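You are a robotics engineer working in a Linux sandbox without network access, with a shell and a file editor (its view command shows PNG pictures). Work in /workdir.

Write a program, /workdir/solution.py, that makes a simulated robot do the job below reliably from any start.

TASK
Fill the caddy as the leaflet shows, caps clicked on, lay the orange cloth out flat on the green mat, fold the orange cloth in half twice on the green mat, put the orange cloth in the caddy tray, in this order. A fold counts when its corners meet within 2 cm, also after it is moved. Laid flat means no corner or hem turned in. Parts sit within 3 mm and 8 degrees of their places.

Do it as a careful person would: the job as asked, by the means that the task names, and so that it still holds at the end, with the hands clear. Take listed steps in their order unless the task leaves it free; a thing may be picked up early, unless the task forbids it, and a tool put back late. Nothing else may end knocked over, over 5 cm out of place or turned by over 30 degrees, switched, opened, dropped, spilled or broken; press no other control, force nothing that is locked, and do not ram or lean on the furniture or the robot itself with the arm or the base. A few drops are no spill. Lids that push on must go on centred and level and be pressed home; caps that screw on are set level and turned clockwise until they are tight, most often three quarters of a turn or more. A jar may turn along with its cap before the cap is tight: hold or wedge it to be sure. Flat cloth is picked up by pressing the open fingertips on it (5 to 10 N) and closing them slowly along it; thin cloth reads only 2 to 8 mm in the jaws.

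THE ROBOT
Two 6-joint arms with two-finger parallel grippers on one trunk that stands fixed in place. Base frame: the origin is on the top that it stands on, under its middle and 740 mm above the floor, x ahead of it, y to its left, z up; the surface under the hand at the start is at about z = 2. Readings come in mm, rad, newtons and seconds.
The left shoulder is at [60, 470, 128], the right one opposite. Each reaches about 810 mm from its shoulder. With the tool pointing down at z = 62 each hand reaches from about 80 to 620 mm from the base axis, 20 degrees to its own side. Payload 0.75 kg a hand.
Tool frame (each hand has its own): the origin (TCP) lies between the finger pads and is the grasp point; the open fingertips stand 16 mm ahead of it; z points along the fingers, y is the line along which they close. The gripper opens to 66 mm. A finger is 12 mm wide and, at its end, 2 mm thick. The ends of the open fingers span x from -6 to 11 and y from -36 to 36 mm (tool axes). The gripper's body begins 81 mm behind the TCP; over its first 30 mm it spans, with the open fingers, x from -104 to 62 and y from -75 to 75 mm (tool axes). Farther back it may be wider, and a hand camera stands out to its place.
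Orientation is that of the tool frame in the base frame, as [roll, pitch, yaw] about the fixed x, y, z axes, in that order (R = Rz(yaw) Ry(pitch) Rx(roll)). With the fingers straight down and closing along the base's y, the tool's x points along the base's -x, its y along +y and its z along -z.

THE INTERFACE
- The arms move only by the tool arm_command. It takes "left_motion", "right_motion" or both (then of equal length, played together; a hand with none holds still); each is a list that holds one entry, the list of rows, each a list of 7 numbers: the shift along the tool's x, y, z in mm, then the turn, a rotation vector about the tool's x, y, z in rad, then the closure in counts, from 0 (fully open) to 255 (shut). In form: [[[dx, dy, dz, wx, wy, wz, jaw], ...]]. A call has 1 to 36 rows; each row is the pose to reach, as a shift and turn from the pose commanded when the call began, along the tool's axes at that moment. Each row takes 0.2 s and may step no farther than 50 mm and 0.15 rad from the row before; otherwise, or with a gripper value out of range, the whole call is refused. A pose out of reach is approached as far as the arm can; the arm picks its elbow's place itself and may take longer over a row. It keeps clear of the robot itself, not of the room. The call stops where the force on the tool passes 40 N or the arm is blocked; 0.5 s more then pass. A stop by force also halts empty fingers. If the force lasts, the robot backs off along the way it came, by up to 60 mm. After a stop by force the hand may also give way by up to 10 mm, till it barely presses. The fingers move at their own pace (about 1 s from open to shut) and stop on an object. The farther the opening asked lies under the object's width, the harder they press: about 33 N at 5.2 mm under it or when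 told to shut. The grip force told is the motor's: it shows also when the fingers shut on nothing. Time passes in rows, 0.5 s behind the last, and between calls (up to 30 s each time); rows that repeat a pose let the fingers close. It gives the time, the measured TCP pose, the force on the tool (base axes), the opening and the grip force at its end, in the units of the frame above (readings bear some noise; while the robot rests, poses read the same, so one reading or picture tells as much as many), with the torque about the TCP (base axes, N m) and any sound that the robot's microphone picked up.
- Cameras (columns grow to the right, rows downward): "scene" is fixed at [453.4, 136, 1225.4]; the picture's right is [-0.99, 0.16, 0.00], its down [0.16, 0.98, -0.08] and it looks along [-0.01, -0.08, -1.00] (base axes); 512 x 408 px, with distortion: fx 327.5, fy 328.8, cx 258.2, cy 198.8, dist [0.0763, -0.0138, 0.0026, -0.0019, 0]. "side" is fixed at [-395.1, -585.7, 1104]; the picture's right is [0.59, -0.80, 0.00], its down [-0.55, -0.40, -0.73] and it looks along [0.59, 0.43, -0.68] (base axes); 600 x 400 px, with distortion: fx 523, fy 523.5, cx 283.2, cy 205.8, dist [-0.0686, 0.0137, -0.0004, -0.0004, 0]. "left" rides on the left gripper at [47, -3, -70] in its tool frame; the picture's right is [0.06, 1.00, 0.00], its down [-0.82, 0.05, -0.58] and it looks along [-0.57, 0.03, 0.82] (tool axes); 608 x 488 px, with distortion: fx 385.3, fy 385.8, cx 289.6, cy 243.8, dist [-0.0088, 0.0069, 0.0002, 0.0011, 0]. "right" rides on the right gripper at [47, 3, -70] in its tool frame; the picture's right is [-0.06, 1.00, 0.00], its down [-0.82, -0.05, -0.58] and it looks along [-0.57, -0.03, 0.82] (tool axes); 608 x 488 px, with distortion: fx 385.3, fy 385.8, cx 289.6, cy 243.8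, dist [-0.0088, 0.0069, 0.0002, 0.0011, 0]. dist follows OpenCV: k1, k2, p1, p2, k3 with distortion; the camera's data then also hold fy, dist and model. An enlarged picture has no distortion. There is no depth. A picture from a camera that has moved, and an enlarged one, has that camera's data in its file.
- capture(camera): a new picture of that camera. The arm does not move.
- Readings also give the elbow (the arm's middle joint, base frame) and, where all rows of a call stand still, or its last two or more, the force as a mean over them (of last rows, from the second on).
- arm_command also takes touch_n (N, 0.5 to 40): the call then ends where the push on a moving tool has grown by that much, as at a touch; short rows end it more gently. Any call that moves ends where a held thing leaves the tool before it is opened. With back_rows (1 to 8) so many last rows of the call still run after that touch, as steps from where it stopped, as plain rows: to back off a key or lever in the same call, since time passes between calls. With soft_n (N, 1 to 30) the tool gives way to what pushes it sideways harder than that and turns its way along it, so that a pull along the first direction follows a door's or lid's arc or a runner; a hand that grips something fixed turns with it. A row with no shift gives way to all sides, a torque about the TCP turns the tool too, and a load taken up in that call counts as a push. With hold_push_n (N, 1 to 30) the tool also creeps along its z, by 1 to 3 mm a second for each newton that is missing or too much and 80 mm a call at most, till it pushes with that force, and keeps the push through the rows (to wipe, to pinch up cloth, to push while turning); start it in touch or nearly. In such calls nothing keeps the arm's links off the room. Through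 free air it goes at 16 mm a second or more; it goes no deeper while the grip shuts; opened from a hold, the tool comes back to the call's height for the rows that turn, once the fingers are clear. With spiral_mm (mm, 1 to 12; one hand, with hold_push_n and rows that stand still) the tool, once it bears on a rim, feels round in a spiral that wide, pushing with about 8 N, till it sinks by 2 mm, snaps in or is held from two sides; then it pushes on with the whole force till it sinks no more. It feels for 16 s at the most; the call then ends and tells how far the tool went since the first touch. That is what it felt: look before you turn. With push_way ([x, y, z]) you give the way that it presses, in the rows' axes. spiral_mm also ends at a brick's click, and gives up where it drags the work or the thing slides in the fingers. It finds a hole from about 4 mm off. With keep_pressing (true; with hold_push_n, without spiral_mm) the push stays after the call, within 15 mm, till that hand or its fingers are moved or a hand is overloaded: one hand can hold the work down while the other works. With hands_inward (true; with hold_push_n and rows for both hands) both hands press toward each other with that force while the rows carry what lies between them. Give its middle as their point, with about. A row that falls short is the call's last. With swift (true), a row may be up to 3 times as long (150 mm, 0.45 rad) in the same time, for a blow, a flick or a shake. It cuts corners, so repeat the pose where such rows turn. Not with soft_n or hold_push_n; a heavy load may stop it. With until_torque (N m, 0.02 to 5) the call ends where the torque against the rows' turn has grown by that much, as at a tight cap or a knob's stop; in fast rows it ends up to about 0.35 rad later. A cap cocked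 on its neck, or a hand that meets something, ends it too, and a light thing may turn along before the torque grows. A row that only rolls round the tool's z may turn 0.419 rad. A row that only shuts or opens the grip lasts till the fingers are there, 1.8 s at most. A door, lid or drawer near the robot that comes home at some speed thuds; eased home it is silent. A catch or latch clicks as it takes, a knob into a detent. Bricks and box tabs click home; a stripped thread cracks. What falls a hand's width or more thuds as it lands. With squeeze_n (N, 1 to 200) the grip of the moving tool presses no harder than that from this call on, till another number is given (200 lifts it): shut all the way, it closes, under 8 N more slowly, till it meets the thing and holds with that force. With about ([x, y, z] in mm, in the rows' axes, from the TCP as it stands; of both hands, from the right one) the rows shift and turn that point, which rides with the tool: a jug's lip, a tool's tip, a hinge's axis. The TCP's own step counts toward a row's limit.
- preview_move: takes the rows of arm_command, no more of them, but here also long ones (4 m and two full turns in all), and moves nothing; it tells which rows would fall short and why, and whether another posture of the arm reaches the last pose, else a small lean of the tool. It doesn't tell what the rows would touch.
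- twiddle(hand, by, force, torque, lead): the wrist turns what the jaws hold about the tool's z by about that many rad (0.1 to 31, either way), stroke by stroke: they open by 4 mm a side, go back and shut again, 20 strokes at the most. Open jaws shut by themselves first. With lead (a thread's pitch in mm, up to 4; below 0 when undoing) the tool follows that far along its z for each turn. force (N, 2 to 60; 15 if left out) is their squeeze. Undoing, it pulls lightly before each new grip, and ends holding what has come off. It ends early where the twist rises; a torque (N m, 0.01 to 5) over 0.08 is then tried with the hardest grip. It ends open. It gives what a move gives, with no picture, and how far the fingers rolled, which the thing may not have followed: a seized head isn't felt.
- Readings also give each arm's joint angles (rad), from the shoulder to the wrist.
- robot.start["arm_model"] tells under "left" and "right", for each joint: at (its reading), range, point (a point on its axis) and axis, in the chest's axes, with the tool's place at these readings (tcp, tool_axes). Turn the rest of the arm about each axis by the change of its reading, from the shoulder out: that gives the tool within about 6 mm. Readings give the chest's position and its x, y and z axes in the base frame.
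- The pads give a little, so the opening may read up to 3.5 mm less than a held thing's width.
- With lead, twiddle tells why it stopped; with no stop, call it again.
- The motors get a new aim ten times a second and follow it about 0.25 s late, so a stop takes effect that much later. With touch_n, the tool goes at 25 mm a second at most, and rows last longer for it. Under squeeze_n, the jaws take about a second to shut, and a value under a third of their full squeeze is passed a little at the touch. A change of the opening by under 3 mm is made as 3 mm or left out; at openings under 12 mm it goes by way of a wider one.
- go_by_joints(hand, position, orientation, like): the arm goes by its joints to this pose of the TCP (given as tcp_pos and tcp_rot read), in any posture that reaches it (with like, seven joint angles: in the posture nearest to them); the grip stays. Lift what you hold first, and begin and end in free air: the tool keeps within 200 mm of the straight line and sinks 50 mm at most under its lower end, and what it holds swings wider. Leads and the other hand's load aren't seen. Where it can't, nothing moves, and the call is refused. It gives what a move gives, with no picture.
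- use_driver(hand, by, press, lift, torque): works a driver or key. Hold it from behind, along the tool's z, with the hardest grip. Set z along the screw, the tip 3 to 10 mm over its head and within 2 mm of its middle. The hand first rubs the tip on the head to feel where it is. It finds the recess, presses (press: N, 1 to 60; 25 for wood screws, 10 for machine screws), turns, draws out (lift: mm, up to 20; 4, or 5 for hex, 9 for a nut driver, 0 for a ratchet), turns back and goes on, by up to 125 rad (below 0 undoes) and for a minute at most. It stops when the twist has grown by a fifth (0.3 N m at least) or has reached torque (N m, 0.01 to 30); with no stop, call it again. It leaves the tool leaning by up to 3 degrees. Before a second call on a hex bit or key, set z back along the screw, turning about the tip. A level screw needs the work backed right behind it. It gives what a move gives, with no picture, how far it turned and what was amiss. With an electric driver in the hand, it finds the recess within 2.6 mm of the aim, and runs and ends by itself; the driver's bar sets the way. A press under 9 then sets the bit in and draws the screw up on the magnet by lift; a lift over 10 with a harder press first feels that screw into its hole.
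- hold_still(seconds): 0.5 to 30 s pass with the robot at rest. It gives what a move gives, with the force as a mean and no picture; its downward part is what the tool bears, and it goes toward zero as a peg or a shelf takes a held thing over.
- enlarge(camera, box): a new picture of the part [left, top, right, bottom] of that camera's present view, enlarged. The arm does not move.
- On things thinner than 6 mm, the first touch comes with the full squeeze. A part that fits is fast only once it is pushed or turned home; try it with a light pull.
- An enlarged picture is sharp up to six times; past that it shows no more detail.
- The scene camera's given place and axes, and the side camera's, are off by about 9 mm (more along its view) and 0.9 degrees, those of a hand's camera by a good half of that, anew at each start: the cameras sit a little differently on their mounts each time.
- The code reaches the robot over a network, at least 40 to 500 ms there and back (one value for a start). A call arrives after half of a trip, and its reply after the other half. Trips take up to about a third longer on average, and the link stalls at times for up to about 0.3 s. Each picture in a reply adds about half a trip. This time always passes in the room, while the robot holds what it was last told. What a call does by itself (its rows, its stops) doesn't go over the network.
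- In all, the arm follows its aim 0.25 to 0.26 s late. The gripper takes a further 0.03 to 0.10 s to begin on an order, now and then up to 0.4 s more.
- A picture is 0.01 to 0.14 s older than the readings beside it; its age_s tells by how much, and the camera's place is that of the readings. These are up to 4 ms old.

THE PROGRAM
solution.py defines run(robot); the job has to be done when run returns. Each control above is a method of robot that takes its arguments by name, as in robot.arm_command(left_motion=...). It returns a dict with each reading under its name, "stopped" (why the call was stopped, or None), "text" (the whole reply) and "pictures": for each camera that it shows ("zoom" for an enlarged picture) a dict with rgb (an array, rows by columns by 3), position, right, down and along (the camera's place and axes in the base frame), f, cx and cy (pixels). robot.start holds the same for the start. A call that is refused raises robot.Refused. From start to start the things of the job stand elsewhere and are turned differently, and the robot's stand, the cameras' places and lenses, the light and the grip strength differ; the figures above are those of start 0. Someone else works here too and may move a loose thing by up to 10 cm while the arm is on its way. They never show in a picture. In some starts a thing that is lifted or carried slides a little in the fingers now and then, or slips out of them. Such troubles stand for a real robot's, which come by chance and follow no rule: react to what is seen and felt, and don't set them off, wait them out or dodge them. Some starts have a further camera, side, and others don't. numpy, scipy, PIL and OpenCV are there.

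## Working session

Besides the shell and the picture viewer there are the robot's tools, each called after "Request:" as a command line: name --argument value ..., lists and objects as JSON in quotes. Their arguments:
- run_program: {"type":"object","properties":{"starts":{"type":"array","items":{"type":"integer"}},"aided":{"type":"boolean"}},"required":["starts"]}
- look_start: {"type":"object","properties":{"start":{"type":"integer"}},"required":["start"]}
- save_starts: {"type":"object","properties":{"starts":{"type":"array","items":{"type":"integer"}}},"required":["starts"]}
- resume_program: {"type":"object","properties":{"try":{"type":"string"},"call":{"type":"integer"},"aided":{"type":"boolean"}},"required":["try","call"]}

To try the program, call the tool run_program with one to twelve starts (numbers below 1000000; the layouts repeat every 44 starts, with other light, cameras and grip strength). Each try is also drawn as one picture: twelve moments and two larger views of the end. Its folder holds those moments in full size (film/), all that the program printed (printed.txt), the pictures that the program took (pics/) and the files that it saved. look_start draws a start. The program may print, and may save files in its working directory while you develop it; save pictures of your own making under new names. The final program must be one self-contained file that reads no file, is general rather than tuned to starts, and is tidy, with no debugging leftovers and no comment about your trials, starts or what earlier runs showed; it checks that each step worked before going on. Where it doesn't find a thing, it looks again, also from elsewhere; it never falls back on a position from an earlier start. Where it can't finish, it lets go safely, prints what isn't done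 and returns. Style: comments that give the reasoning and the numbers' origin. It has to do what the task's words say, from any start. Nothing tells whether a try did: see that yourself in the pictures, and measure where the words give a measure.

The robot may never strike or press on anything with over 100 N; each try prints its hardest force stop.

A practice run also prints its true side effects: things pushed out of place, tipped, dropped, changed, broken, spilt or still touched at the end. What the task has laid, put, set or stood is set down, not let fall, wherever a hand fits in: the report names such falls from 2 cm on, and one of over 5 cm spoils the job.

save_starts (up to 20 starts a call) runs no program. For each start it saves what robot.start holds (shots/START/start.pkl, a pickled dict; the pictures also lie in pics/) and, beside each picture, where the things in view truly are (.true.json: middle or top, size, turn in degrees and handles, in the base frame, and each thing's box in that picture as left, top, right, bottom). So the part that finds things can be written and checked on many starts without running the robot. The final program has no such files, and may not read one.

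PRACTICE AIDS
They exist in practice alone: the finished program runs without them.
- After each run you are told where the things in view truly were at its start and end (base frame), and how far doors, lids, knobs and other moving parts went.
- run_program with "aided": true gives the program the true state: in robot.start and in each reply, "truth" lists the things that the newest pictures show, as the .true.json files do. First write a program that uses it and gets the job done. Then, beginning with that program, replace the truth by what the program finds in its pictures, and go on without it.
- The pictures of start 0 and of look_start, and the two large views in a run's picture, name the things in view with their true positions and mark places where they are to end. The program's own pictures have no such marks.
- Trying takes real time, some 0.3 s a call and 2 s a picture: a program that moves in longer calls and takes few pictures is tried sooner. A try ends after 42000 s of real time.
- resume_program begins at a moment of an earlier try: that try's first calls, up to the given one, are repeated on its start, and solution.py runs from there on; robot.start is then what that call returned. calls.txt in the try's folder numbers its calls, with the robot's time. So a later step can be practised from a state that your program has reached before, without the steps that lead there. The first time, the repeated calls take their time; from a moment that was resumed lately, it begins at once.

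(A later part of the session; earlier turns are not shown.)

```bash
cd /workdir; cat src/a_core.py
```

```text
import copy

import cv2
import numpy as np
from scipy.ndimage import binary_fill_holes, distance_transform_edt, map_coordinates
from scipy.optimize import least_squares
from scipy.spatial.transform import Rotation

# ---------------------------------------------------------------------------
# Geometry.  Lengths are mm and angles rad; a pose is (position, axes as columns).
# ---------------------------------------------------------------------------

X, Y, Z = np.eye(3)


class Trouble(Exception):
    """A step could not be done, and trying on would not help."""


class Setback(Trouble):
    """An attempt went wrong, and another may go better."""


def turn(vector):
    return cv2.Rodrigues(np.asarray(vector, float))[0]


def turn_of(axes):
    return Rotation.from_matrix(axes).as_rotvec()


def unit(vector):
    vector = np.asarray(vector, float)
    return vector / (np.linalg.norm(vector, axis=-1, keepdims=True) + 1e-12)


def length(vector):
    return np.linalg.norm(vector, axis=-1)


def wrap(angle):
    return (angle + np.pi) % (2 * np.pi) - np.pi


def level(angle):
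    """The level unit vector with this bearing."""
    return np.array([np.cos(angle), np.sin(angle), 0.0])


def bearing(vector):
    return np.arctan2(vector[1], vector[0])


def at_height(point, z):
    return np.array([point[0], point[1], z], float)


def tool_axes(heading, lean=0.0, spin=0.0):
    """Fingers down, then leant to point along the heading, then rolled about themselves."""
    return turn(Z * heading) @ turn(-Y * lean) @ np.diag([-1.0, 1.0, -1.0]) @ turn(Z * spin)


def between(first, last, share):
    return (first[0] + share * (last[0] - first[0]),
            first[1] @ turn(share * turn_of(first[1].T @ last[1])))


class Camera:
    """A picture with the lens and the pose that it was taken with."""

    def __init__(self, picture):
        self.rgb = picture.get("rgb")
        self.position = np.array(picture["position"], float)
        u, _, vt = np.linalg.svd(np.array([picture[k] for k in ("right", "down", "along")], float).T)
        self.axes = u @ vt
        self.focus = np.array([picture["f"], picture.get("fy", picture["f"])], float)
        self.middle = np.array([picture["cx"], picture["cy"]], float)
        self.dist = np.array(picture.get("dist", [0] * 5), float)

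    def placed(self, position, axes):
        other = copy.copy(self)
        other.position, other.axes = position, axes
        return other

    def nudged(self, change):
        return self.placed(self.position + change[:3], turn(change[3:6]) @ self.axes)

    def depth(self, points):
        return (np.asarray(points) - self.position) @ self.axes[:, 2]

    def project(self, points):
        local = (np.asarray(points, float) - self.position) @ self.axes
        # The lens model holds only near the picture, so what lies far outside is pinned there.
        x, y = (np.clip(local[..., k] / np.maximum(local[..., 2], 1e-3), -1.5, 1.5) for k in (0, 1))
        k1, k2, p1, p2, k3 = self.dist
        r2 = x * x + y * y
        gain = 1 + r2 * (k1 + r2 * (k2 + r2 * k3))
        bent = np.stack([x * gain + 2 * p1 * x * y + p2 * (r2 + 2 * x * x),
                         y * gain + p1 * (r2 + 2 * y * y) + 2 * p2 * x * y], -1)
        return bent * self.focus + self.middle

    def sees(self, points, margin=3):
        pixels = self.project(points)
        size = np.array(self.rgb.shape[1::-1])
        return (self.depth(points) > 20) & np.all((pixels >= margin) & (pixels <= size - 1 - margin), -1)

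    def rays(self, pixels):
        matrix = np.array([[self.focus[0], 0, self.middle[0]], [0, self.focus[1], self.middle[1]], [0, 0, 1]])
        pixels = np.asarray(pixels, float)
        flat = cv2.undistortPoints(pixels.reshape(-1, 1, 2), matrix, self.dist).reshape(-1, 2)
        return (np.c_[flat, np.ones(len(flat))] @ self.axes.T).reshape(pixels.shape[:-1] + (3,))

    def on_plane(self, pixels, z):
        rays = self.rays(pixels)
        return self.position + rays * ((z - self.position[2]) / rays[..., 2])[..., None]


def sample(image, pixels, order=1):
    return map_coordinates(image, [pixels[..., 1], pixels[..., 0]], order=order, mode="nearest")


# ---------------------------------------------------------------------------
# One arm: its kinematics, and how the truth and the command differ from its readings.
# ---------------------------------------------------------------------------

# Shoulder to elbow, elbow to wrist, wrist to TCP, the upper arm's kink and the joints' ranges,
# all from robot.start["arm_model"].  Joints: waist, shoulder, elbow, roll, pitch, roll.
UPPER_ARM, FOREARM, WRIST, KINK = 305.9, 300.0, 199.7, 0.1956
LOWEST = np.array([-3.0, -1.78, 0.20, -3.0, -1.78, -3.0])
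HIGHEST = np.array([3.0, 1.19, 3.05, 3.0, 2.15, 3.0])
FLANGE = np.array([[0, 0, 1], [0, 1, 0], [-1, 0, 0.0]])
# A soft joint stops short of its command: by its give times the arm's weight on it (rad per
# kg m) and by its friction (rad).  Both are first guesses; Arm.learn() refines them.
GIVE = np.array([0, -0.018, -0.027, -0.3, 0, 0])
FRICTION = np.array([0.005, 0.010, 0.0105, 0.0035, 0.006, 0.007])
# How far each error of an arm is to be expected from zero.  The task's text gives "some
# millimetres and 2 to 6 degrees" at the tool, and 5 mm and half a degree for a hand's camera.
ERROR_SPREAD = np.r_[0.015, [0.03] * 5,     # the joints' zeros
                     0.05, 0.05, 0.1, 0.1,  # bending under weight, shoulder to wrist pitch
                     4, 4, 4, 0.01, 0.01,   # the foot's place and tilt
                     [3.5] * 3, [0.006] * 3]  # the camera on its mount


class Arm:
    def __init__(self, name, start):
        self.name = name
        self.shoulder = np.array(start["arm_model"][name]["point"][1], float) + [0, 0, start["chest position"][2]]
        self.errors = np.zeros(len(ERROR_SPREAD))
        # The left arm is the right one's mirror image, so three of its joints count backwards.
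        self.signs = np.array([-1, 1, 1, -1, 1, -1]) if name == "left" else np.ones(6)
        self.jaw = 0
        self.read(start)
        self.way = np.zeros(6)
        self.lead = np.array([-FRICTION, 0 * FRICTION, FRICTION])
        self.goal = self.q
        self.aim = self.forward(self.q + GIVE * self.weight(self.q))
        self.aim_known = False
        self.target = None
        # The camera's mount as the task's text gives it: pitched by 35 degrees, rolled by 0.06 rad.
        roll = turn(Z * (-0.06 if name == "left" else 0.06))
        self.mount = (roll @ [47.0, 0, -70.0], roll @ turn(-Y * np.radians(35)) @ turn(Z * np.pi / 2))
        self.lens = Camera(start["pictures"][name])
        self.sightings, self.tips = [], None

    def read(self, reply):
        self.reading = (np.array(reply[self.name + "_tcp_pos"], float),
                        Rotation.from_euler("xyz", reply[self.name + "_tcp_rot"]).as_matrix())
        self.q = np.array(reply[self.name + "_joint angles"])[[0, 1, 3, 4, 5, 6]] * self.signs
        self.width = reply[self.name + "_width"]
        self.force = np.array(reply[self.name + "_wrist_force"], float)

    def links(self, q):
        """The tool's pose, and each joint's axis and a point on it."""
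        waist = turn(Z * q[0])
        upper = waist @ turn(Y * (q[1] + KINK - np.pi / 2))
        fore = upper @ turn(Y * (q[2] - KINK))
        rolled = fore @ turn(X * q[3])
        hand = rolled @ turn(Y * q[4]) @ turn(X * q[5])
        elbow = self.shoulder + UPPER_ARM * upper[:, 0]
        wrist = elbow + FOREARM * fore[:, 0]
        return ((wrist + WRIST * hand[:, 0], hand @ FLANGE),
                np.array([Z, waist[:, 1], waist[:, 1], fore[:, 0], rolled[:, 1], hand[:, 0]]),
                np.array([self.shoulder, self.shoulder, elbow, wrist, wrist, wrist]))

    def forward(self, q):
        return self.links(q)[0]

    def inverse(self, pose, near=None):
        """The joints for a pose, with the wrist the way nearest to `near`; None out of reach."""
        position, axes = pose
        wrist = position - WRIST * axes[:, 2] - self.shoulder
        cosine = (wrist @ wrist - UPPER_ARM ** 2 - FOREARM ** 2) / (2 * UPPER_ARM * FOREARM)
        if abs(cosine) > 1:
            return None
        bend = np.arccos(cosine)
        rise = (np.arctan2(wrist[2], np.hypot(wrist[0], wrist[1]))
                + np.arctan2(FOREARM * np.sin(bend), UPPER_ARM + FOREARM * np.cos(bend)))
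        m = (turn(Z * bearing(wrist)) @ turn(Y * (bend - rise))).T @ axes @ FLANGE.T
        first, last = np.arctan2(m[1, 0], -m[2, 0]), np.arctan2(m[0, 1], m[0, 2])
        pitch = np.arccos(np.clip(m[0, 0], -1, 1))
        ways = np.array([[first, pitch, last], [wrap(first + np.pi), -pitch, wrap(last + np.pi)]])
        apart = np.abs(ways[:, 0]) if near is None else length(ways - near[3:])
        return np.r_[bearing(wrist), np.pi / 2 - rise - KINK, bend + KINK, ways[np.argmin(apart)]]

    def weight(self, q):
        """The arm's weight as a moment about each joint (kg m), from rough masses of its links."""
        (position, axes), joint_axes, points = self.links(q)
        centres = np.array([(points[1] + points[2]) / 2, (points[2] + points[3]) / 2, points[3],
                            position - 90 * axes[:, 2]])
        masses = np.array([1.0, 0.9, 0.3, 0.8]) * (np.array([2, 3, 5, 6]) > np.arange(6)[:, None])
        arms = masses @ centres - masses.sum(1)[:, None] * points
        return (arms[:, 0] * joint_axes[:, 1] - arms[:, 1] * joint_axes[:, 0]) / 1000

    def joint_errors(self, q):
        return self.errors[:6] + np.r_[0, self.errors[6:10], 0] * self.weight(q)

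    def truly(self, q):
        """Where the tool truly is when the joints read q."""
        position, axes = self.forward(q + self.joint_errors(q))
        tilt = turn([self.errors[13], self.errors[14], 0])
        return self.shoulder + self.errors[10:13] + tilt @ (position - self.shoulder), tilt @ axes

    def joints_for(self, pose, near=None):
        """What the joints have to read for the tool to be truly at this pose; None out of reach."""
        tilt = turn([self.errors[13], self.errors[14], 0]).T
        true_q = self.inverse((self.shoulder + tilt @ (pose[0] - self.shoulder - self.errors[10:13]),
                               tilt @ pose[1]), near)
        if true_q is None:
            return None
        q = true_q - self.joint_errors(true_q - self.errors[:6])
        return q if np.all((q > LOWEST) & (q < HIGHEST)) else None

    def reaches(self, pose, elbow=0.45):
        """Whether the pose can be had with the elbow bent at least so far; a straight arm is weak."""
        q = self.joints_for(pose)
        return q is not None and q[2] > elbow

    def read_camera(self, camera):
        """A picture's own pose is free of the readings' noise, so it gives the joints best."""
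        axes = camera.axes @ self.mount[1].T
        q = self.inverse((camera.position - axes @ self.mount[0], axes), self.q)
        if q is not None and np.abs(q - self.q).max() < 0.1:
            self.q = q

    def true_mount(self, errors=None):
        errors = self.errors if errors is None else errors
        return self.mount[0] + errors[15:18], turn(errors[18:21]) @ self.mount[1]

    def eye(self, pose):
        """The hand camera's pose when the tool is at this one."""
        offset, axes = self.true_mount()
        return pose[0] + pose[1] @ offset, pose[1] @ axes

    def eye_slopes(self, q):
        """How the hand camera shifts and turns with each of the arm's errors, as columns."""
        pose, joint_axes, points = self.links(q + self.joint_errors(q))
        eye, none = self.eye(pose)[0], np.zeros((3, 3))
        joints = np.c_[np.cross(joint_axes, eye - points), joint_axes].T
        tilts = np.c_[np.cross([X, Y], eye - self.shoulder), [X, Y]].T
        return np.c_[joints, (joints * self.weight(q))[:, 1:5], np.r_[np.eye(3), none], tilts,
                     np.r_[pose[1], none], np.r_[none, pose[1]]]

    @property
    def pose(self):
        return self.truly(self.q)

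    def heading(self, point):
        return bearing(np.asarray(point)[:2] - self.shoulder[:2])

    def command_for(self, q):
        """The pose to command so that the joints go on to q, given the way that each goes."""
        change = q - self.goal
        self.way = np.where(np.abs(change) > 3e-4, np.sign(change), self.way)
        self.goal = np.where(np.abs(change) > 3e-4, q, self.goal)
        self.aim_q = q + GIVE * self.weight(q) + self.lead[self.way.astype(int) + 1, np.arange(6)]
        return self.forward(self.aim_q)

    def learn(self, start_q):
        """After a free move: what is left to the goal corrects the command or the joints' leads."""
        short = self.goal - self.q
        if not self.aim_known:
            # Pressing shifts the command by an amount that isn't told, but doesn't turn it.
            self.aim = (self.aim[0] + self.reading[0] - self.forward(self.goal)[0], self.aim[1])
            self.aim_known = True
        elif np.abs(short).max() < 0.04:
            moved = np.abs(self.q - start_q) > 0.001
            self.lead[self.way.astype(int) + 1, np.arange(6)] += 0.6 * short * moved
            usual = np.outer([-1, 0, 1], FRICTION)
            self.lead = usual + np.clip(self.lead - usual, -0.015, 0.015)
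```

```bash
cd /workdir; cat src/c_rig.py
```

```text
# ---------------------------------------------------------------------------
# The robot as a whole: moving its arms to true poses, and looking.
# ---------------------------------------------------------------------------

ROW_TIME, ROWS_A_CALL = 0.2, 36
SHUT, FULL_WIDTH = 255, 66.0
# Views of a point from which an arm's errors can be told apart, as
# (heading away from the arm's own, lean, spin, distance).
CALIBRATION_VIEWS = [(0, 0.0, 0, 400), (0.45, 0.35, 0.3, 280), (0, 0.0, 0.9, 260), (0, 0.55, 0, 270),
                     (-0.45, 0.3, -0.3, 250), (0, 0.0, -0.9, 260)]


def jaw_for(width):
    return int(round(np.clip(SHUT * (1 - width / FULL_WIDTH), 0, SHUT)))


class Rig:
    def __init__(self, robot):
        self.robot = robot
        self.left, self.right = Arm("left", robot.start), Arm("right", robot.start)
        self.arms = (self.left, self.right)
        self.fixed_cameras = [name for name in ("scene", "side") if name in robot.start["pictures"]]
        self.caddy = self.mat = None
        self.surveyed = False

    @property
    def landmarks(self):
        return [self.caddy, self.mat]

    def rows_for(self, arm, poses):
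        """What the joints have to read at each of these true poses."""
        plan, q = [], arm.q
        for pose in poses:
            q = arm.joints_for(pose, q)
            if q is None:
                raise Setback("the %s hand cannot reach %s" % (arm.name, pose[0].round()))
            plan.append(q)
        return plan

    def move(self, paths, speed=190.0, turning=0.55, jaws=None, rest=0, free=True, **options):
        """Takes each arm's tool through its list of true poses along straight lines, in step.

        Speed is in mm/s and turning in rad/s.  `free` says that nothing pushes on the tools, so
        that where they end tells of the joints' friction.
        """
        corners = {arm: [arm.target or arm.pose] + list(path) for arm, path in paths.items()}
        poses = {arm: [] for arm in paths}
        for k in range(len(next(iter(paths.values())))):
            seconds = max(max(length(c[k + 1][0] - c[k][0]) / speed,
                              length(turn_of(c[k][1].T @ c[k + 1][1])) / turning) for c in corners.values())
            count = max(1, int(np.ceil(seconds / ROW_TIME)))
            for arm, c in corners.items():
                poses[arm] += [between(c[k], c[k + 1], (n + 1) / count) for n in range(count)]
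        plans = {arm: self.rows_for(arm, poses[arm] + poses[arm][-1:] * rest) for arm in paths}
        for arm, path in paths.items():
            arm.target = path[-1]
        return self.play(plans, jaws, free, **options)

    def swing(self, goals, jaws=None):
        """Takes each arm to a true pose by turning its joints evenly, which no wrist can snag on."""
        ends = {arm: self.rows_for(arm, [pose])[0] for arm, pose in goals.items()}
        count = 1 + int(max(np.abs(q - arm.q).max() for arm, q in ends.items()) / 0.12)
        for arm, pose in goals.items():
            arm.target = pose
        return self.play({arm: list(np.linspace(arm.q, q, count + 1)[1:]) for arm, q in ends.items()}, jaws)

    def play(self, plans, jaws=None, free=True, **options):
        """Sends each arm through its list of joint readings; returns the last reply."""
        before = {arm: arm.q for arm in plans}
        for arm, jaw in (jaws or {}).items():
            arm.jaw = jaw
        steps = {arm: [(arm.forward(arm.q), arm.aim)] + [(arm.forward(q), arm.command_for(q)) for q in plan]
                 for arm, plan in plans.items()}
        rows = {arm: [] for arm in plans}
        for k in range(1, len(next(iter(steps.values())))):
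            # A row may step 50 mm and 0.15 rad at the most; a longer one is cut up.
            count = 1 + int(max(max(length(s[k][1][0] - s[k - 1][1][0]) / 48,
                                    length(turn_of(s[k - 1][1][1].T @ s[k][1][1])) / 0.135) for s in steps.values()))
            for arm, s in steps.items():
                rows[arm] += [tuple(between(a, b, (n + 1) / count) for a, b in zip(s[k - 1], s[k]))
                              for n in range(count)]
        first, total = 0, len(next(iter(rows.values())))
        while first < total:
            # Beyond 1.4 rad from a call's start, rotation vectors step farther than their turns do.
            last = first + 1
            while last < min(total, first + ROWS_A_CALL) and all(
                    length(turn_of(arm.aim[1].T @ rows[arm][last][1][1])) < 1.4 for arm in rows):
                last += 1
            reply = self.send({arm: rows[arm][first:last] for arm in rows}, **options)
            first = total if reply["stopped"] else last
        for arm in plans:
            if free and not reply["stopped"]:
                arm.learn(before[arm])
        return reply

    def send(self, rows, gradually=False, **options):
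        """One call.  Rows are (reading expected, pose commanded) for each arm.

        The fingers are told their new opening at once, or gradually over the rows.
        """
        motions = {}
        for arm, steps in rows.items():
            position, axes = arm.aim
            jaws = np.linspace(jaw_for(arm.width) if gradually else arm.jaw, arm.jaw, len(steps) + 1)[1:]
            motions[arm.name + "_motion"] = [[
                [*map(float, axes.T @ (aim[0] - position)), *map(float, turn_of(axes.T @ aim[1])), int(round(jaw))]
                for (_, aim), jaw in zip(steps, jaws)]]
        reply = self.robot.arm_command(**motions, **options)
        if "hand out of reach" in reply["text"] and not reply["stopped"]:
            reply["stopped"] = "out of reach"
        for arm in self.arms:
            arm.read(reply)
        for arm, steps in rows.items():
            expected, arm.aim = steps[-1]
            if "is now the measured one" in (reply["stopped"] or "") and "touch_n" not in options:
                arm.aim = arm.reading
            elif reply["stopped"]:
                # The robot has put the command where the tool got to, which only the readings tell.
                expected, aim = min(steps, key=lambda step: length(step[0][0] - arm.reading[0])
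                                    + 100 * length(turn_of(step[0][1].T @ arm.reading[1])))
                arm.aim = (aim[0] + arm.reading[0] - expected[0], aim[1])
            elif "hold_push_n" in options:
                ahead = arm.aim[1][:, 2]
                arm.aim = (arm.aim[0] + ahead * (ahead @ (arm.reading[0] - expected[0])), arm.aim[1])
            else:
                continue
            arm.goal, arm.target, arm.aim_known = arm.q, None, False
        if reply["stopped"] and "touch_n" not in options and "spiral_mm" not in options:
            raise Setback("a move was stopped: " + reply["stopped"])
        return reply

    def stay(self, jaws, rows=1, **options):
        """Works the fingers and leaves the commanded poses as they are."""
        for arm, jaw in jaws.items():
            arm.jaw = jaw
        return self.send({arm: [(arm.reading, arm.aim)] * rows for arm in jaws}, **options)

    def settle(self, arms, within=1.5, tries=3):
        """Repeats the last pose until the tools stand that near to it."""
        for _ in range(tries):
            off = [arm for arm in arms if length(arm.pose[0] - arm.target[0]) > within]
            if not off:
                return
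            for arm in off:
                arm.goal = arm.q
            self.move({arm: [arm.target] for arm in off})

    def picture(self, arm):
        """A picture from the hand's camera, with the pose that the camera truly has."""
        camera = Camera(self.robot.capture(camera=arm.name)["pictures"][arm.name])
        arm.read_camera(camera)
        return camera.placed(*arm.eye(arm.pose))

    def learn_from(self, arm, camera):
        """Refines the arm's errors by the landmarks in its newest picture, and places that anew."""
        span, slack = (0.14, 15) if not arm.sightings else (0.05, 8) if len(arm.sightings) < 4 else (0.012, 3)
        seen = Sighting(camera, self.landmarks, span, slack)
        if seen.good:
            arm.sightings.append((arm.q, seen))
            calibrate(self.arms, self.landmarks, 0.01 if self.surveyed else 100)
        return camera.placed(*arm.eye(arm.pose))

    def look(self, arm):
        return self.learn_from(arm, self.picture(arm))

    def view_of(self, arm, point, aside=0.0, lean=0.0, spin=0.0, distance=300.0, high=0.2):
        """The tool's pose that shows the point `high` rad above the picture's middle, clear of the fingers."""
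        axes = tool_axes(arm.heading(point) + aside, lean, spin)
        sight = axes @ arm.mount[1] @ unit([0, -np.tan(high), 1])
        return np.asarray(point) - distance * sight - axes @ arm.mount[0], axes

    def home(self, arm):
        """A pose above the table in front of the arm's shoulder, out of the other arm's way."""
        inward = -np.sign(arm.shoulder[1])
        return at_height(arm.shoulder + 250 * level(0.3 * inward), 280), tool_axes(0.3 * inward)

    def fix_aim(self, arm):
        """Makes the commanded pose known: rows go from it, and go_by_joints alone sets it outright."""
        arm.goal = arm.q
        aim = arm.command_for(arm.q)
        try:
            reply = self.robot.go_by_joints(hand=arm.name, position=aim[0].tolist(),
                                            orientation=Rotation.from_matrix(aim[1]).as_euler("xyz").tolist(),
                                            like=np.insert(arm.q * arm.signs, 2, 0).tolist())
        except self.robot.Refused:
            return
        arm.read(reply)
        arm.aim, arm.aim_known, arm.goal, arm.target = aim, not reply["stopped"], arm.q, None

    def rise(self, arms, height=240):
        """Lifts the hands straight up, as near to this height as they can."""
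        paths = {}
        for arm in arms:
            place, axes = arm.pose
            poses = [(at_height(place, max(place[2], z)), axes) for z in np.arange(height, 0, -20)]
            paths[arm] = [next((pose for pose in poses if arm.reaches(pose)), arm.pose)]
            arm.target = None
        self.move(paths, free=False)

    def go_home(self, arms):
        self.rise(arms)
        for arm in arms:
            self.fix_aim(arm)
        self.swing({arm: self.home(arm) for arm in arms})

    def find_station(self, rough):
        """Finds caddy and mat with the left hand's camera.  The caddy so found anchors the frame."""
        for view in CALIBRATION_VIEWS:
            self.swing({self.left: self.view_of(self.left, at_height(rough.place, 10) - 30 * Y, *view[:3], 400)})
            camera = self.picture(self.left)
            self.caddy = find_caddy(camera)
            seen = self.caddy and Sighting(camera, [self.caddy], 0.1, 25)
            self.mat = seen and seen.good and find_mat(seen.camera, self.caddy)
            if self.mat:
                self.mat.loose = 8.0
                self.learn_from(self.left, camera)
                return
        raise Trouble("the caddy and the mat were not found")

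    def survey(self):
        """Finds the mat and the caddy, and calibrates both arms on them."""
        self.go_home(self.arms)
        for name in self.fixed_cameras:
            rough = find_caddy(Camera(self.robot.capture(camera=name)["pictures"][name]))
            if rough:
                break
        else:
            raise Trouble("no fixed camera shows the caddy")
        self.find_station(rough)
        for arm in self.arms:
            # The caddy has the most edges; where it is out of reach, the arm's side of the mat serves.
            middle = self.mat.world([0, np.sign(arm.shoulder[1]) * 130, 0])
            point = self.caddy.world([90, -50, 10]) if arm is self.left else self.mat.world([60, 90, 0])
            pictures = []
            for view in CALIBRATION_VIEWS[arm is self.left:]:
                poses = [self.view_of(arm, target, *view) for target in (point, middle)]
                self.swing({arm: poses[0] if arm.reaches(poses[0], 0.6) else poses[1]})
                pictures.append(self.look(arm).rgb)
            # The last view is of the mat alone, against which the black fingertips stand out.
            self.swing({arm: self.view_of(arm, middle, 0, 0.15, 0, 300)})
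            camera = self.picture(arm)
            arm.tips = find_tips(arm, pictures + [camera.rgb])
            self.learn_from(arm, camera)
            if len(arm.sightings) < 4 or arm.tips is None:
                raise Trouble("the %s hand's camera could not be calibrated" % arm.name)
            self.swing({arm: self.home(arm)})
            self.mat.loose = 0.5
        self.surveyed = True
```

```bash
cd /workdir; cat src/e_cloth.py; cat x4.py; cat src/dev.py
```

```text
# ---------------------------------------------------------------------------
# The cloth: its outline on the table, and pinching, trailing and laying it.
# ---------------------------------------------------------------------------

CLOTH_SIDE, CLOTH_TOP = 275.0, 3.0
TIP = np.array([3.0, 0.0, 16.0])  # midway between the fingertips' ends, in the tool's axes
PINCH_WIDTH = 36.0
DRAG_LAG = 6.0  # how far a pressed hand trails its command


def largest(mask):
    count, labels, stats, _ = cv2.connectedComponentsWithStats(mask.astype(np.uint8))
    return labels == 1 + np.argmax(stats[1:, cv2.CC_STAT_AREA]) if count > 1 else mask


def cloth_and_table(rgb):
    """Where a picture shows the cloth, and where it shows the bare mat, table or caddy."""
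    smooth = cv2.GaussianBlur(rgb.astype(np.float32), (0, 0), 0.7)
    cloth = grown(orange(rgb), 1) & (smooth[..., 0] > 1.12 * smooth[..., 1])
    cloth = binary_fill_holes(cv2.morphologyEx(cloth.astype(np.uint8), cv2.MORPH_OPEN, np.ones((2, 2))))
    return cloth, grown(green(rgb) | blue(rgb), 2) & ~cloth & ~grown(robot_mask(rgb), 3)


class Outline:
    """The cloth's footprint, from pictures taken from several sides, in cells of 1 mm."""

    def __init__(self, cameras, around, half=330, z=CLOTH_TOP):
        self.cameras, self.z = cameras, z
        self.origin = at_height(np.round(around) - half, z)
        size = (2 * half + 1,) * 2
        points = self.origin + np.stack([*np.indices(size), np.zeros(size)], -1)
        self.covered, self.bare = [], []
        for camera in cameras:
            pixels = camera.project(points)
            for views, mask in zip((self.covered, self.bare), cloth_and_table(camera.rgb)):
                views.append(sample(np.pad(mask, 1).astype(np.float32), pixels + 1) > 0.5)
        # What stands high seems to lie farther off, so only what no picture shows bare is counted.
        self.mask = largest(np.any(self.covered, 0) & ~np.any(self.bare, 0) & (points[..., 0] < 600))
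        self.cells = points[self.mask]
        self.area = len(self.cells)
        if self.area > 100:
            self.middle = self.cells.mean(0)
            self.inside = distance_transform_edt(self.mask) - distance_transform_edt(~self.mask)
            contour = max(cv2.findContours(self.mask.astype(np.uint8), cv2.RETR_EXTERNAL, cv2.CHAIN_APPROX_NONE)[0], key=len)
            self.rim = self.world(contour[:, 0, ::-1])
            self.vertices = self.world(cv2.approxPolyDP(cv2.convexHull(contour), 5.0, True)[:, 0, ::-1])

    def world(self, cells):
        return self.origin + np.c_[cells, np.zeros(len(cells))]

    def inward(self, vertex):
        """The bisector of the footprint's corner at this vertex."""
        near = self.cells[length(self.cells - vertex) < 35]
        return unit(near.mean(0) - vertex)

    def depth(self, points):
        """How far these points lie inside the footprint."""
        return sample(self.inside, (np.asarray(points) - self.origin)[..., 1::-1])

    def pinch_near(self, vertex, along, width=PINCH_WIDTH):
        """The spot nearest to a vertex where both fingertips, `width` apart, stand on cloth."""
        offsets = np.stack([*np.indices((61, 61)) * 2.0 - 60, np.zeros((61, 61))], -1).reshape(-1, 3)
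        feet = np.array([a * width / 2 * along + b * 5 * np.cross(Z, along) for a in (-1, 1) for b in (-1, 1)])
        shortfall = np.maximum(0, 5 - self.depth(vertex + offsets[:, None] + feet)).mean(1)
        return vertex + offsets[np.argmin(length(offsets) + 8 * shortfall)]


def hand_at(arm, tip, yaw, grounded=False, tilt=0.0):
    """The pose with the fingertips at `tip`, leaning as little as the reach asks; None beyond it.

    On the table the hand leans only about the line of its fingertips, so that both touch.
    A `tilt` about that line is wanted for its own sake.
    """
    own = arm.heading(tip)
    for lean in np.arange(0, 0.61 if grounded else 1.01, 0.05):
        axes = tool_axes(yaw, lean * np.sign(np.cos(yaw - own))) if grounded else tool_axes(own, lean, own - yaw)
        axes = axes @ turn(-Y * tilt)
        pose = tip - axes @ TIP, axes
        if arm.reaches(pose, 0.7):
            return pose
    return None


class Pinch:
    """One fingertip stays at `anchor`, and the other comes to it from `anchor + width * out`."""

    def __init__(self, arm, anchor, out, yaw, vertex=None, width=PINCH_WIDTH):
        self.arm, self.anchor, self.out, self.yaw, self.vertex, self.width = arm, anchor, out, yaw, vertex, width

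    def moved(self, anchor, angle=0.0):
        return Pinch(self.arm, anchor, turn(Z * angle) @ self.out, self.yaw + angle, width=self.width)

    def open_pose(self, height=0.0, grounded=True):
        return hand_at(self.arm, self.anchor + self.out * self.width / 2 + Z * height, self.yaw, grounded)

    def pose(self, height=0.0, grounded=False, tilt=0.0):
        return hand_at(self.arm, self.anchor + Z * height, self.yaw, grounded, tilt)


def plan_pinch(arm, outline, vertex, out, angle=0.0, width=PINCH_WIDTH):
    """The fingers close along `out`, or as near to that as the reach allows.

    Of the two yaws that do so, the hand takes the one that suits a later turn by `angle`.
    """
    own = arm.heading(vertex) - angle / 2
    for twist in (0, 0.25, -0.25, 0.5, -0.5, 0.75, -0.75):
        along = turn(Z * twist) @ out
        yaw = own + wrap(2 * (bearing(along) + np.pi / 2 - own)) / 2
        pinch = Pinch(arm, outline.pinch_near(vertex, along, width) - along * width / 2, along, yaw, vertex, width)
        if pinch.open_pose(0) and pinch.open_pose(45) and pinch.pose(0, True):
            return pinch
    return None


class ClothWork:
    def __init__(self, rig):
        self.rig, self.mat = rig, rig.mat
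        # The cloth is laid toward the robot and toward its middle line, where both arms reach well.
        self.spot = self.mat.world([-15, np.clip(-self.mat.place[1], -45, 45), CLOTH_TOP])

    def look(self, around):
        rig, views = self.rig, {}
        for arm in rig.arms:
            poses = [rig.view_of(arm, around, 0, lean, 0, 470, 0.1) for lean in np.arange(0.0, 0.9, 0.1)]
            views[arm] = next((pose for pose in poses if arm.reaches(pose, 0.6)), rig.home(arm))
        rig.swing(views, jaws={arm: 0 for arm in rig.arms})
        return Outline([rig.look(arm) for arm in rig.arms], around)

    def press(self, pinches, force=6):
        """Sets the open fingertips on the cloth."""
        rig, arms = self.rig, [p.arm for p in pinches]
        rig.swing({**{arm: rig.home(arm) for arm in rig.arms}, **{p.arm: p.open_pose(110, False) for p in pinches}})
        for p in pinches:
            # A look from close by tells best where the vertex is, and whether it is still there.
            close = Outline([rig.picture(p.arm)], p.vertex, 90)
            if close.area < 500 or abs(close.depth([p.vertex])[0]) > 20:
                raise Setback("the cloth is not where it was")
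            better = close.pinch_near(p.vertex, p.out, p.width) - p.out * p.width / 2
            print('  refine', better - p.anchor)
            p.anchor = better
        rig.move({p.arm: [p.open_pose(45)] for p in pinches}, jaws={p.arm: jaw_for(p.width) for p in pinches})
        grounds = {p.arm: p.open_pose() for p in pinches}
        rig.move({arm: [(place - 5 * axes[:, 2], axes)] for arm, (place, axes) in grounds.items()}, speed=100, free=False)
        rig.stay({arm: arm.jaw for arm in arms}, rows=3, hold_push_n=force)

    def take(self, pinches, force=6):
        """Presses the open fingertips on the cloth and closes them along it."""
        self.press(pinches, force)
        self.slide({p.arm: (-(p.width / 2 + DRAG_LAG) * p.out, SHUT) for p in pinches}, hold_push_n=force)
        self.note("shut")
        if any(p.arm.width < 0.7 for p in pinches):
            raise Setback("the pinch missed the cloth")

    def slide(self, orders, **options):
        """Each hand shifts, and slowly works its fingers meanwhile; orders are (shift, jaw)."""
        rows = {}
        for arm, (shift, jaw) in orders.items():
            arm.jaw = jaw
            rows[arm] = [tuple((place + share * shift, axes) for place, axes in (arm.reading, arm.aim))
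                         for share in np.linspace(0.2, 1, 7)[1:]]
        self.rig.send(rows, gradually=True, **options)
        for arm in orders:
            arm.goal, arm.target = arm.q, None

    def release(self, pinches, force=5):
        """Undoes the pinches: pressed fingers that open spread the ridge between them flat again."""
        if force:
            self.rig.stay({p.arm: SHUT for p in pinches}, rows=2, hold_push_n=force)
        self.slide({p.arm: ((p.width / 2 + (DRAG_LAG if force else 0)) * p.out, jaw_for(p.width + 3)) for p in pinches},
                   **({"hold_push_n": force} if force else {}))
        self.note("open")
        self.rig.move({p.arm: [(p.arm.pose[0] - 45 * p.arm.pose[1][:, 2], p.arm.pose[1]), p.open_pose(120, False)]
                       for p in pinches})

    def trail(self, arm, outline, vertex):
        """Hangs the cloth from one vertex and trails it out across the mat."""
        way = -np.sign(arm.shoulder[1]) * Y
        options = [plan_pinch(arm, outline, vertex, turn(Z * angle) @ outline.inward(vertex))
                   for angle in (2.36, -2.36, 1.57)]
        pinch = min(filter(None, options), key=lambda p: length(p.anchor + p.out * p.width / 2 - vertex))
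        self.take([pinch])
        end = self.spot + 110 * way - 20 * X
        start = end - 420 * way
        self.rig.move({arm: [pinch.pose(40, True), pinch.moved((pinch.anchor + start) / 2).pose(220),
                             pinch.moved(start).pose(375)]}, speed=160, rest=2)
        self.note("hang")
        laid = pinch.moved(end)
        self.rig.move({arm: [pinch.moved(end - 230 * way).pose(170), pinch.moved(end - 40 * way).pose(15),
                             laid.pose(10)]}, speed=150, free=False)
        self.release([laid], 0)

    def plan_pair(self, outline, first, second, angle=0.0):
        line = unit(first - second)
        pinches = [plan_pinch(arm, outline, vertex, out, angle)
                   for arm, vertex, out in zip(self.rig.arms, (first, second), (line, -line))]
        return None if None in pinches or length(pinches[0].anchor - pinches[1].anchor) < 135 else pinches

    def plan_lay(self, outline, first, second, slack):
        """Pinches at two vertices, and the stages by which they take up `slack` and lay the cloth."""
        if first[1] < second[1]:
            first, second = second, first
        pinches = self.plan_pair(outline, first, second, wrap(bearing(self.mat.axes[:, 1]) - bearing(first - second)))
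        return pinches and self.lay_paths(outline, pinches, slack) and (outline, pinches, slack)

    def lay_paths(self, outline, pinches, slack):
        line, middle = pinches[0].anchor - pinches[1].anchor, (pinches[0].anchor + pinches[1].anchor) / 2
        angle = wrap(bearing(self.mat.axes[:, 1]) - bearing(line))
        # The hands lead and the cloth follows them, with the same face up as before.
        lead = self.mat.axes[:, 0] * np.sign((middle - outline.middle) @ np.cross(line, Z))
        end = self.spot + (CLOTH_SIDE / 2 - 10) * lead
        start = end - (340 if lead[0] > 0 else 290) * lead

        def held(place, share):
            half = turn(Z * angle * share) @ unit(line) * (length(line) + slack * share) / 2
            return [p.moved(place + side * half, angle * share) for p, side in zip(pinches, (1, -1))]

        stages = [(held(middle, 0), 40, False)]
        stages += [(held(middle + (start - middle) * share, share), min(280, 60 + 330 * share), False)
                   for share in (0.25, 0.5, 0.75, 1)]
        stages += [(held((start + end) / 2, 1), 115, False), (held(end - 35 * lead, 1), 14, True), (held(end, 1), 5, True)]
        paths = {p.arm: [pair[k].pose(height, grounded) for pair, height, grounded in stages] for k, p in enumerate(pinches)}
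        return None if any(pose is None for path in paths.values() for pose in path) else (paths, held(end, 1))

    def lay(self, outline, pinches, slack):
        self.take(pinches)
        paths, ends = self.lay_paths(outline, pinches, slack)
        self.rig.move({arm: path[:5] for arm, path in paths.items()}, speed=160, turning=0.8, rest=2, free=False)
        self.note("hang2")
        self.rig.move({arm: path[5:] for arm, path in paths.items()}, speed=130, free=False)
        self.note("laid")
        self.release(ends)

    def smooth(self, outline, first, second, force=4):
        """Presses a hand on each of two corners and wipes them away from the cloth's middle."""
        pinches = []
        for arm, vertex in zip(self.rig.arms, (first, second)):
            out = unit(vertex - outline.middle)
            pinches.append(plan_pinch(arm, outline, vertex, np.cross(Z, out), width=30))
        self.press(pinches, force)
        self.slide({p.arm: (30 * unit(p.vertex - outline.middle), p.arm.jaw) for p in pinches}, hold_push_n=force)
        self.rig.move({p.arm: [(p.arm.pose[0] - 45 * p.arm.pose[1][:, 2], p.arm.pose[1])] for p in pinches})

    def fold(self, pinches, shifts, tilt, force, height):
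        """Carries the pinches over by these shifts, on an arch that leaves the lower half at rest."""
        self.take(pinches, self.pinch_force)
        paths = {}
        for p, shift in zip(pinches, shifts):
            back = -np.sign(level(p.yaw) @ shift)
            paths[p.arm] = [p.moved(p.anchor + share * shift).pose(rise * length(shift) + height * share, share == 1,
                                                                   tilt * back * share)
                            for share, rise in ((0.04, 0.12), (0.22, 0.3), (0.5, 0.38), (0.8, 0.24), (0.95, 0.08), (1, 0))]
        self.rig.move(paths, speed=100, free=False)
        self.note("over")
        self.release([p.moved(p.anchor + shift) for p, shift in zip(pinches, shifts)], force)

    def note(self, tag):
        pass
def _note(self,tag):
    tcloth(tag)
    if tag in('hang2','over'): film('side',np.mean(tcloth(),0),200); film('scene',np.mean(tcloth(),0),200)
ClothWork.note=_note
def square_of(o,w):
    """corners: far-left, far-right, near-right, near-left"""
    return [o.rim[np.argmax(o.rim@w.mat.axes@d)] for d in ([1,1,0],[1,-1,0],[-1,-1,0],[-1,1,0])]
def flatten(rig,w):
    r=rig.robot; around=at_height(tw(r.truth['orange cloth']['centre']),3)
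    for rnd in range(8):
        o=w.look(around); C=tcloth('round %d area %d'%(rnd,o.area)); around=w.spot
        V=o.vertices; d=length(V[:,None]-C[None]); true=(d.min(1)<12)&(d.min(1)<=d.min(0)[d.argmin(1)]); idx=d.argmin(1); clean=true&(C[idx,2]<6)
        if true.sum()==4 and r.truth['orange cloth']['lies_open']>.86:
            save_outline(o,'flat'); print('FLAT sides',length(C-np.roll(C,1,0))); return o
        best=(0,None)
        for i in range(len(V)):
            for j in range(i):
                D=length(V[i]-V[j]); adj=true[i] and true[j] and (idx[i]-idx[j])%2==1
                if D<190 or D>380 or rnd==0 or o.area<24000: continue
                s=(o.rim-V[i])@np.cross(Z,unit(V[j]-V[i])); over=min(s.max(),-s.min())
                sc=300+60*(int(true[i])+int(true[j])+int(clean[i])+int(clean[j]))+100*adj-1.5*over-abs(D-270)-30*abs(unit(V[i]-V[j])[0])
                if sc>best[0]:
                    pp=w.plan_lay(o,V[i],V[j],max(0,280-D) if adj else 0)
                    if pp: best=(sc,pp,i,j,adj,D)
        try:
            if best[1]:
                sc,pp,i,j,adj,D=best; print('  PAIR',V[i],V[j],'adj',adj,'D',D,'score',sc)
                save_outline(o,'pair',[(p.vertex,p.anchor) for p in pp[1]]); w.lay(*pp)
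            else:
                k=np.argmax(true*100+length(V-o.middle)-1000*(length(V-rig.right.shoulder)>600)); print('  SINGLE',V[k]); save_outline(o,'single',[(V[k],V[k])])
                w.trail(rig.right,o,V[k]); around=w.spot-60*Y
        except Setback as e:
            print('  SETBACK',e); rig.stay({a:0 for a in rig.arms}); rig.go_home(rig.arms); around=at_height(o.middle,3)
def folds(rig,w,o,var):
    tilt,force,height=[(0.7,0,10),(0.3,5,5),(0,0,10)][var%3]; w.pinch_force=6; print('VARIANT',tilt,force,height)
    FL,FR,NR,NL=square_of(o,w); pp=w.plan_pair(o,FL,FR)
    w.fold(pp,[NL-FL+20*w.mat.axes[:,0],NR-FR+20*w.mat.axes[:,0]],tilt,force,height)
    o=w.look(w.spot); tcloth('fold1'); save_outline(o,'fold1')
    FL,FR,NR,NL=square_of(o,w); m=(FR+NR)/2; m=o.rim[np.argmin(length(o.rim-m))]; w.pinch_force=[6,10][var//3%2]
    p=plan_pinch(rig.right,o,m,unit(FR-NR)); w.fold([p],[(FL+NL)/2-m-20*w.mat.axes[:,1]],0,force,height+4)
    o=w.look(w.spot); tcloth('fold2'); save_outline(o,'fold2')
def job(rig):
    r=rig.robot; r.quiet=True; rig.survey(); r.quiet=False; w=ClothWork(rig)
    var={206:0,208:1,304:2,239:3,235:4,505:5}.get(int(r.truth['screen spray']['centre'][1]),0)
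    o=flatten(rig,w)
    if o is None: return
    if var%2==0:
        FL,FR,NR,NL=square_of(o,w); w.smooth(o,NL,FR); tcloth('smooth1'); w.smooth(o,FL,NR)
    else:
        FL,FR,NR,NL=square_of(o,w); w.smooth(o,NL,NR); tcloth('smooth1'); w.smooth(o,FL,FR)
    o=w.look(w.spot); tcloth('smooth2 area %d'%o.area); save_outline(o,'smooth')
    folds(rig,w,o,var)
def run(robot): dev_run(robot,job)


# ---- dev only ----
import builtins, pickle, time, traceback
np.set_printoptions(suppress=True,linewidth=200,precision=1)
def print(*a):
    with open('out.txt','a') as f: builtins.print(*a,file=f)
class Spy:
    def __init__(s,robot):
        s._r=robot; s.start=robot.start; s.Refused=robot.Refused; s.log=[]; s.t0=time.time(); s.last=robot.start; s.truth={}; s.npic=0; s.quiet=False
        s.note(robot.start); s.my=s.truth['green mat']['top'][1] if 'green mat' in s.truth else None
    def note(s,r):
        T=r.get('truth') or []
        for t in (T['things'] if isinstance(T,dict) else T): s.truth[t['name']]=t
    def __getattr__(s,k):
        f=getattr(s._r,k)
        def g(**kw):
            r=f(**kw); s.note(r)
            d={a:v for a,v in r.items() if a!='pictures'}; d.update(call=k,kw=kw,wall=time.time()-s.t0); s.log.append(d)
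            if 'time_s' in r: s.last=r
            if k=='go_by_joints': print(f"  #{len(s.log)} t={r['time_s']} gbj {kw['hand']}",np.array(r[kw['hand']+'_tcp_pos'])-kw['position'],r['stopped'])
            if k=='arm_command' and not s.quiet:
                o={a:v for a,v in kw.items() if 'motion' not in a}
                for h in ('left','right'):
                    if h+'_motion' in kw:
                        arm=getattr(DEV['rig'],h); arm.read(r); p=arm.pose[0]; m=kw[h+'_motion'][0]
                        print(f"  #{len(s.log)} t={r['time_s']} w={time.time()-s.t0:.0f} {h[0]} n={len(m)} jaw={m[-1][6]} p={p} err={(p-arm.target[0]) if arm.target else ''} F={r[h+'_wrist_force']} wd={r[h+'_width']} {o or ''}")
                x=r['text'].split('time_s')[0].strip()
                if r['stopped'] or len(x)>40: print('     TEXT',x[:400])
                if 'sound' in r: print('     SOUND',r['sound'])
            return r
        return g
DEV={}
def tw(p):
    """true base frame -> my frame"""
    rig=DEV['rig']; return rig.mat.world(np.array(p,float)-[374,rig.robot.my,0])
def tcloth(tag=''):
    c=DEV['rig'].robot.truth['orange cloth']; C=tw(c['own_corners'])
    if tag: print('  CLOTH',tag,C.round().astype(int).tolist(),c['lies_open'],c['top_z'])
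    return C
def film(name,P,half=260):
    rig=DEV['rig']; r=rig.robot
    if name not in rig.fixed_cameras: return
    c=Camera(r.start['pictures'][name]); u=c.project(np.array(P,float)); k=half*c.focus[0]/c.depth(P); H,W=c.rgb.shape[:2]
    r.enlarge(camera=name,box=[int(v) for v in (max(0,u[0]-k*W/H),max(0,u[1]-k),min(W,u[0]+k*W/H),min(H,u[1]+k))])
_lf=Rig.learn_from
def _learn_from(self,arm,camera):
    n=len(arm.sightings); c=_lf(self,arm,camera)
    if len(arm.sightings)>n:
        s=arm.sightings[-1][1]; d=s.change[:3]+np.cross(s.change[3:6],arm.pose[0]-s.camera.position)
        print(f'  #{len(self.robot.log)} sight {arm.name} n={s.count} share={s.share:.2f} tip moved {d} rot {length(s.change[3:6])*57.3:.2f}')
    else: print(f'  #{len(self.robot.log)} no sighting {arm.name}')
    return c
Rig.learn_from=_learn_from
def dev_run(robot,job):
    spy=Spy(robot); rig=DEV['rig']=Rig(spy)
    try: job(rig)
    except Exception: print(traceback.format_exc())
    finally: pickle.dump(spy.log,open('log.pkl','wb'))
def save_outline(o,tag,marks=()):
    """plan picture of an outline + its cameras, for offline work"""
    C=tcloth(); n=len(DEV['rig'].robot.log)+DEV.get('base',0); save_state()
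    pickle.dump(dict(cams=[{k:v for k,v in c.__dict__.items()} for c in o.cameras],around=o.origin+330,C=C,mat=DEV['rig'].mat.place,tag=tag,marks=marks),open(f'o{n:03d}.pkl','wb'))
def save_state():
    rig=DEV['rig']; keep=lambda o,drop:{k:v for k,v in o.__dict__.items() if k not in drop}
    pickle.dump(dict(arms=[dict(keep(a,('sightings','lens')),sightings=[(q,dict(equations=s.equations,places=s.places,pose=(s.camera.position,s.camera.axes))) for q,s in a.sightings]) for a in rig.arms],
        mat=rig.mat.place,caddy=rig.caddy.place,empty=rig.caddy.empty,my=rig.robot.my,truth=rig.robot.truth),open(f's{len(rig.robot.log)+DEV.get("base",0):03d}.pkl','wb'))
def resume_run(robot,job,run,call):
    import types
    st=pickle.load(open(f'/workdir/runs/{run}/s{call:03d}.pkl','rb')); start=pickle.load(open(f'/workdir/shots/{int(run.split("start")[1])%44}/start.pkl','rb'))
    spy=Spy(robot); spy.start=start; spy.truth=st['truth']; spy.my=st['my']; rig=DEV['rig']=Rig(spy); DEV['base']=call
    rig.caddy=Caddy(st['caddy']); rig.caddy.empty=st['empty']; rig.mat=Mat(st['mat'],rig.caddy); rig.mat.loose=.5; rig.surveyed=True
    for a,d in zip(rig.arms,st['arms']):
        a.__dict__.update(d); a.sightings=[(q,types.SimpleNamespace(equations=s['equations'],places=s['places'],camera=a.lens.placed(*s['pose']))) for q,s in d['sightings']]
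    try: job(rig)
    except Exception: print(traceback.format_exc())
    finally: pickle.dump(spy.log,open('log.pkl','wb'))
```

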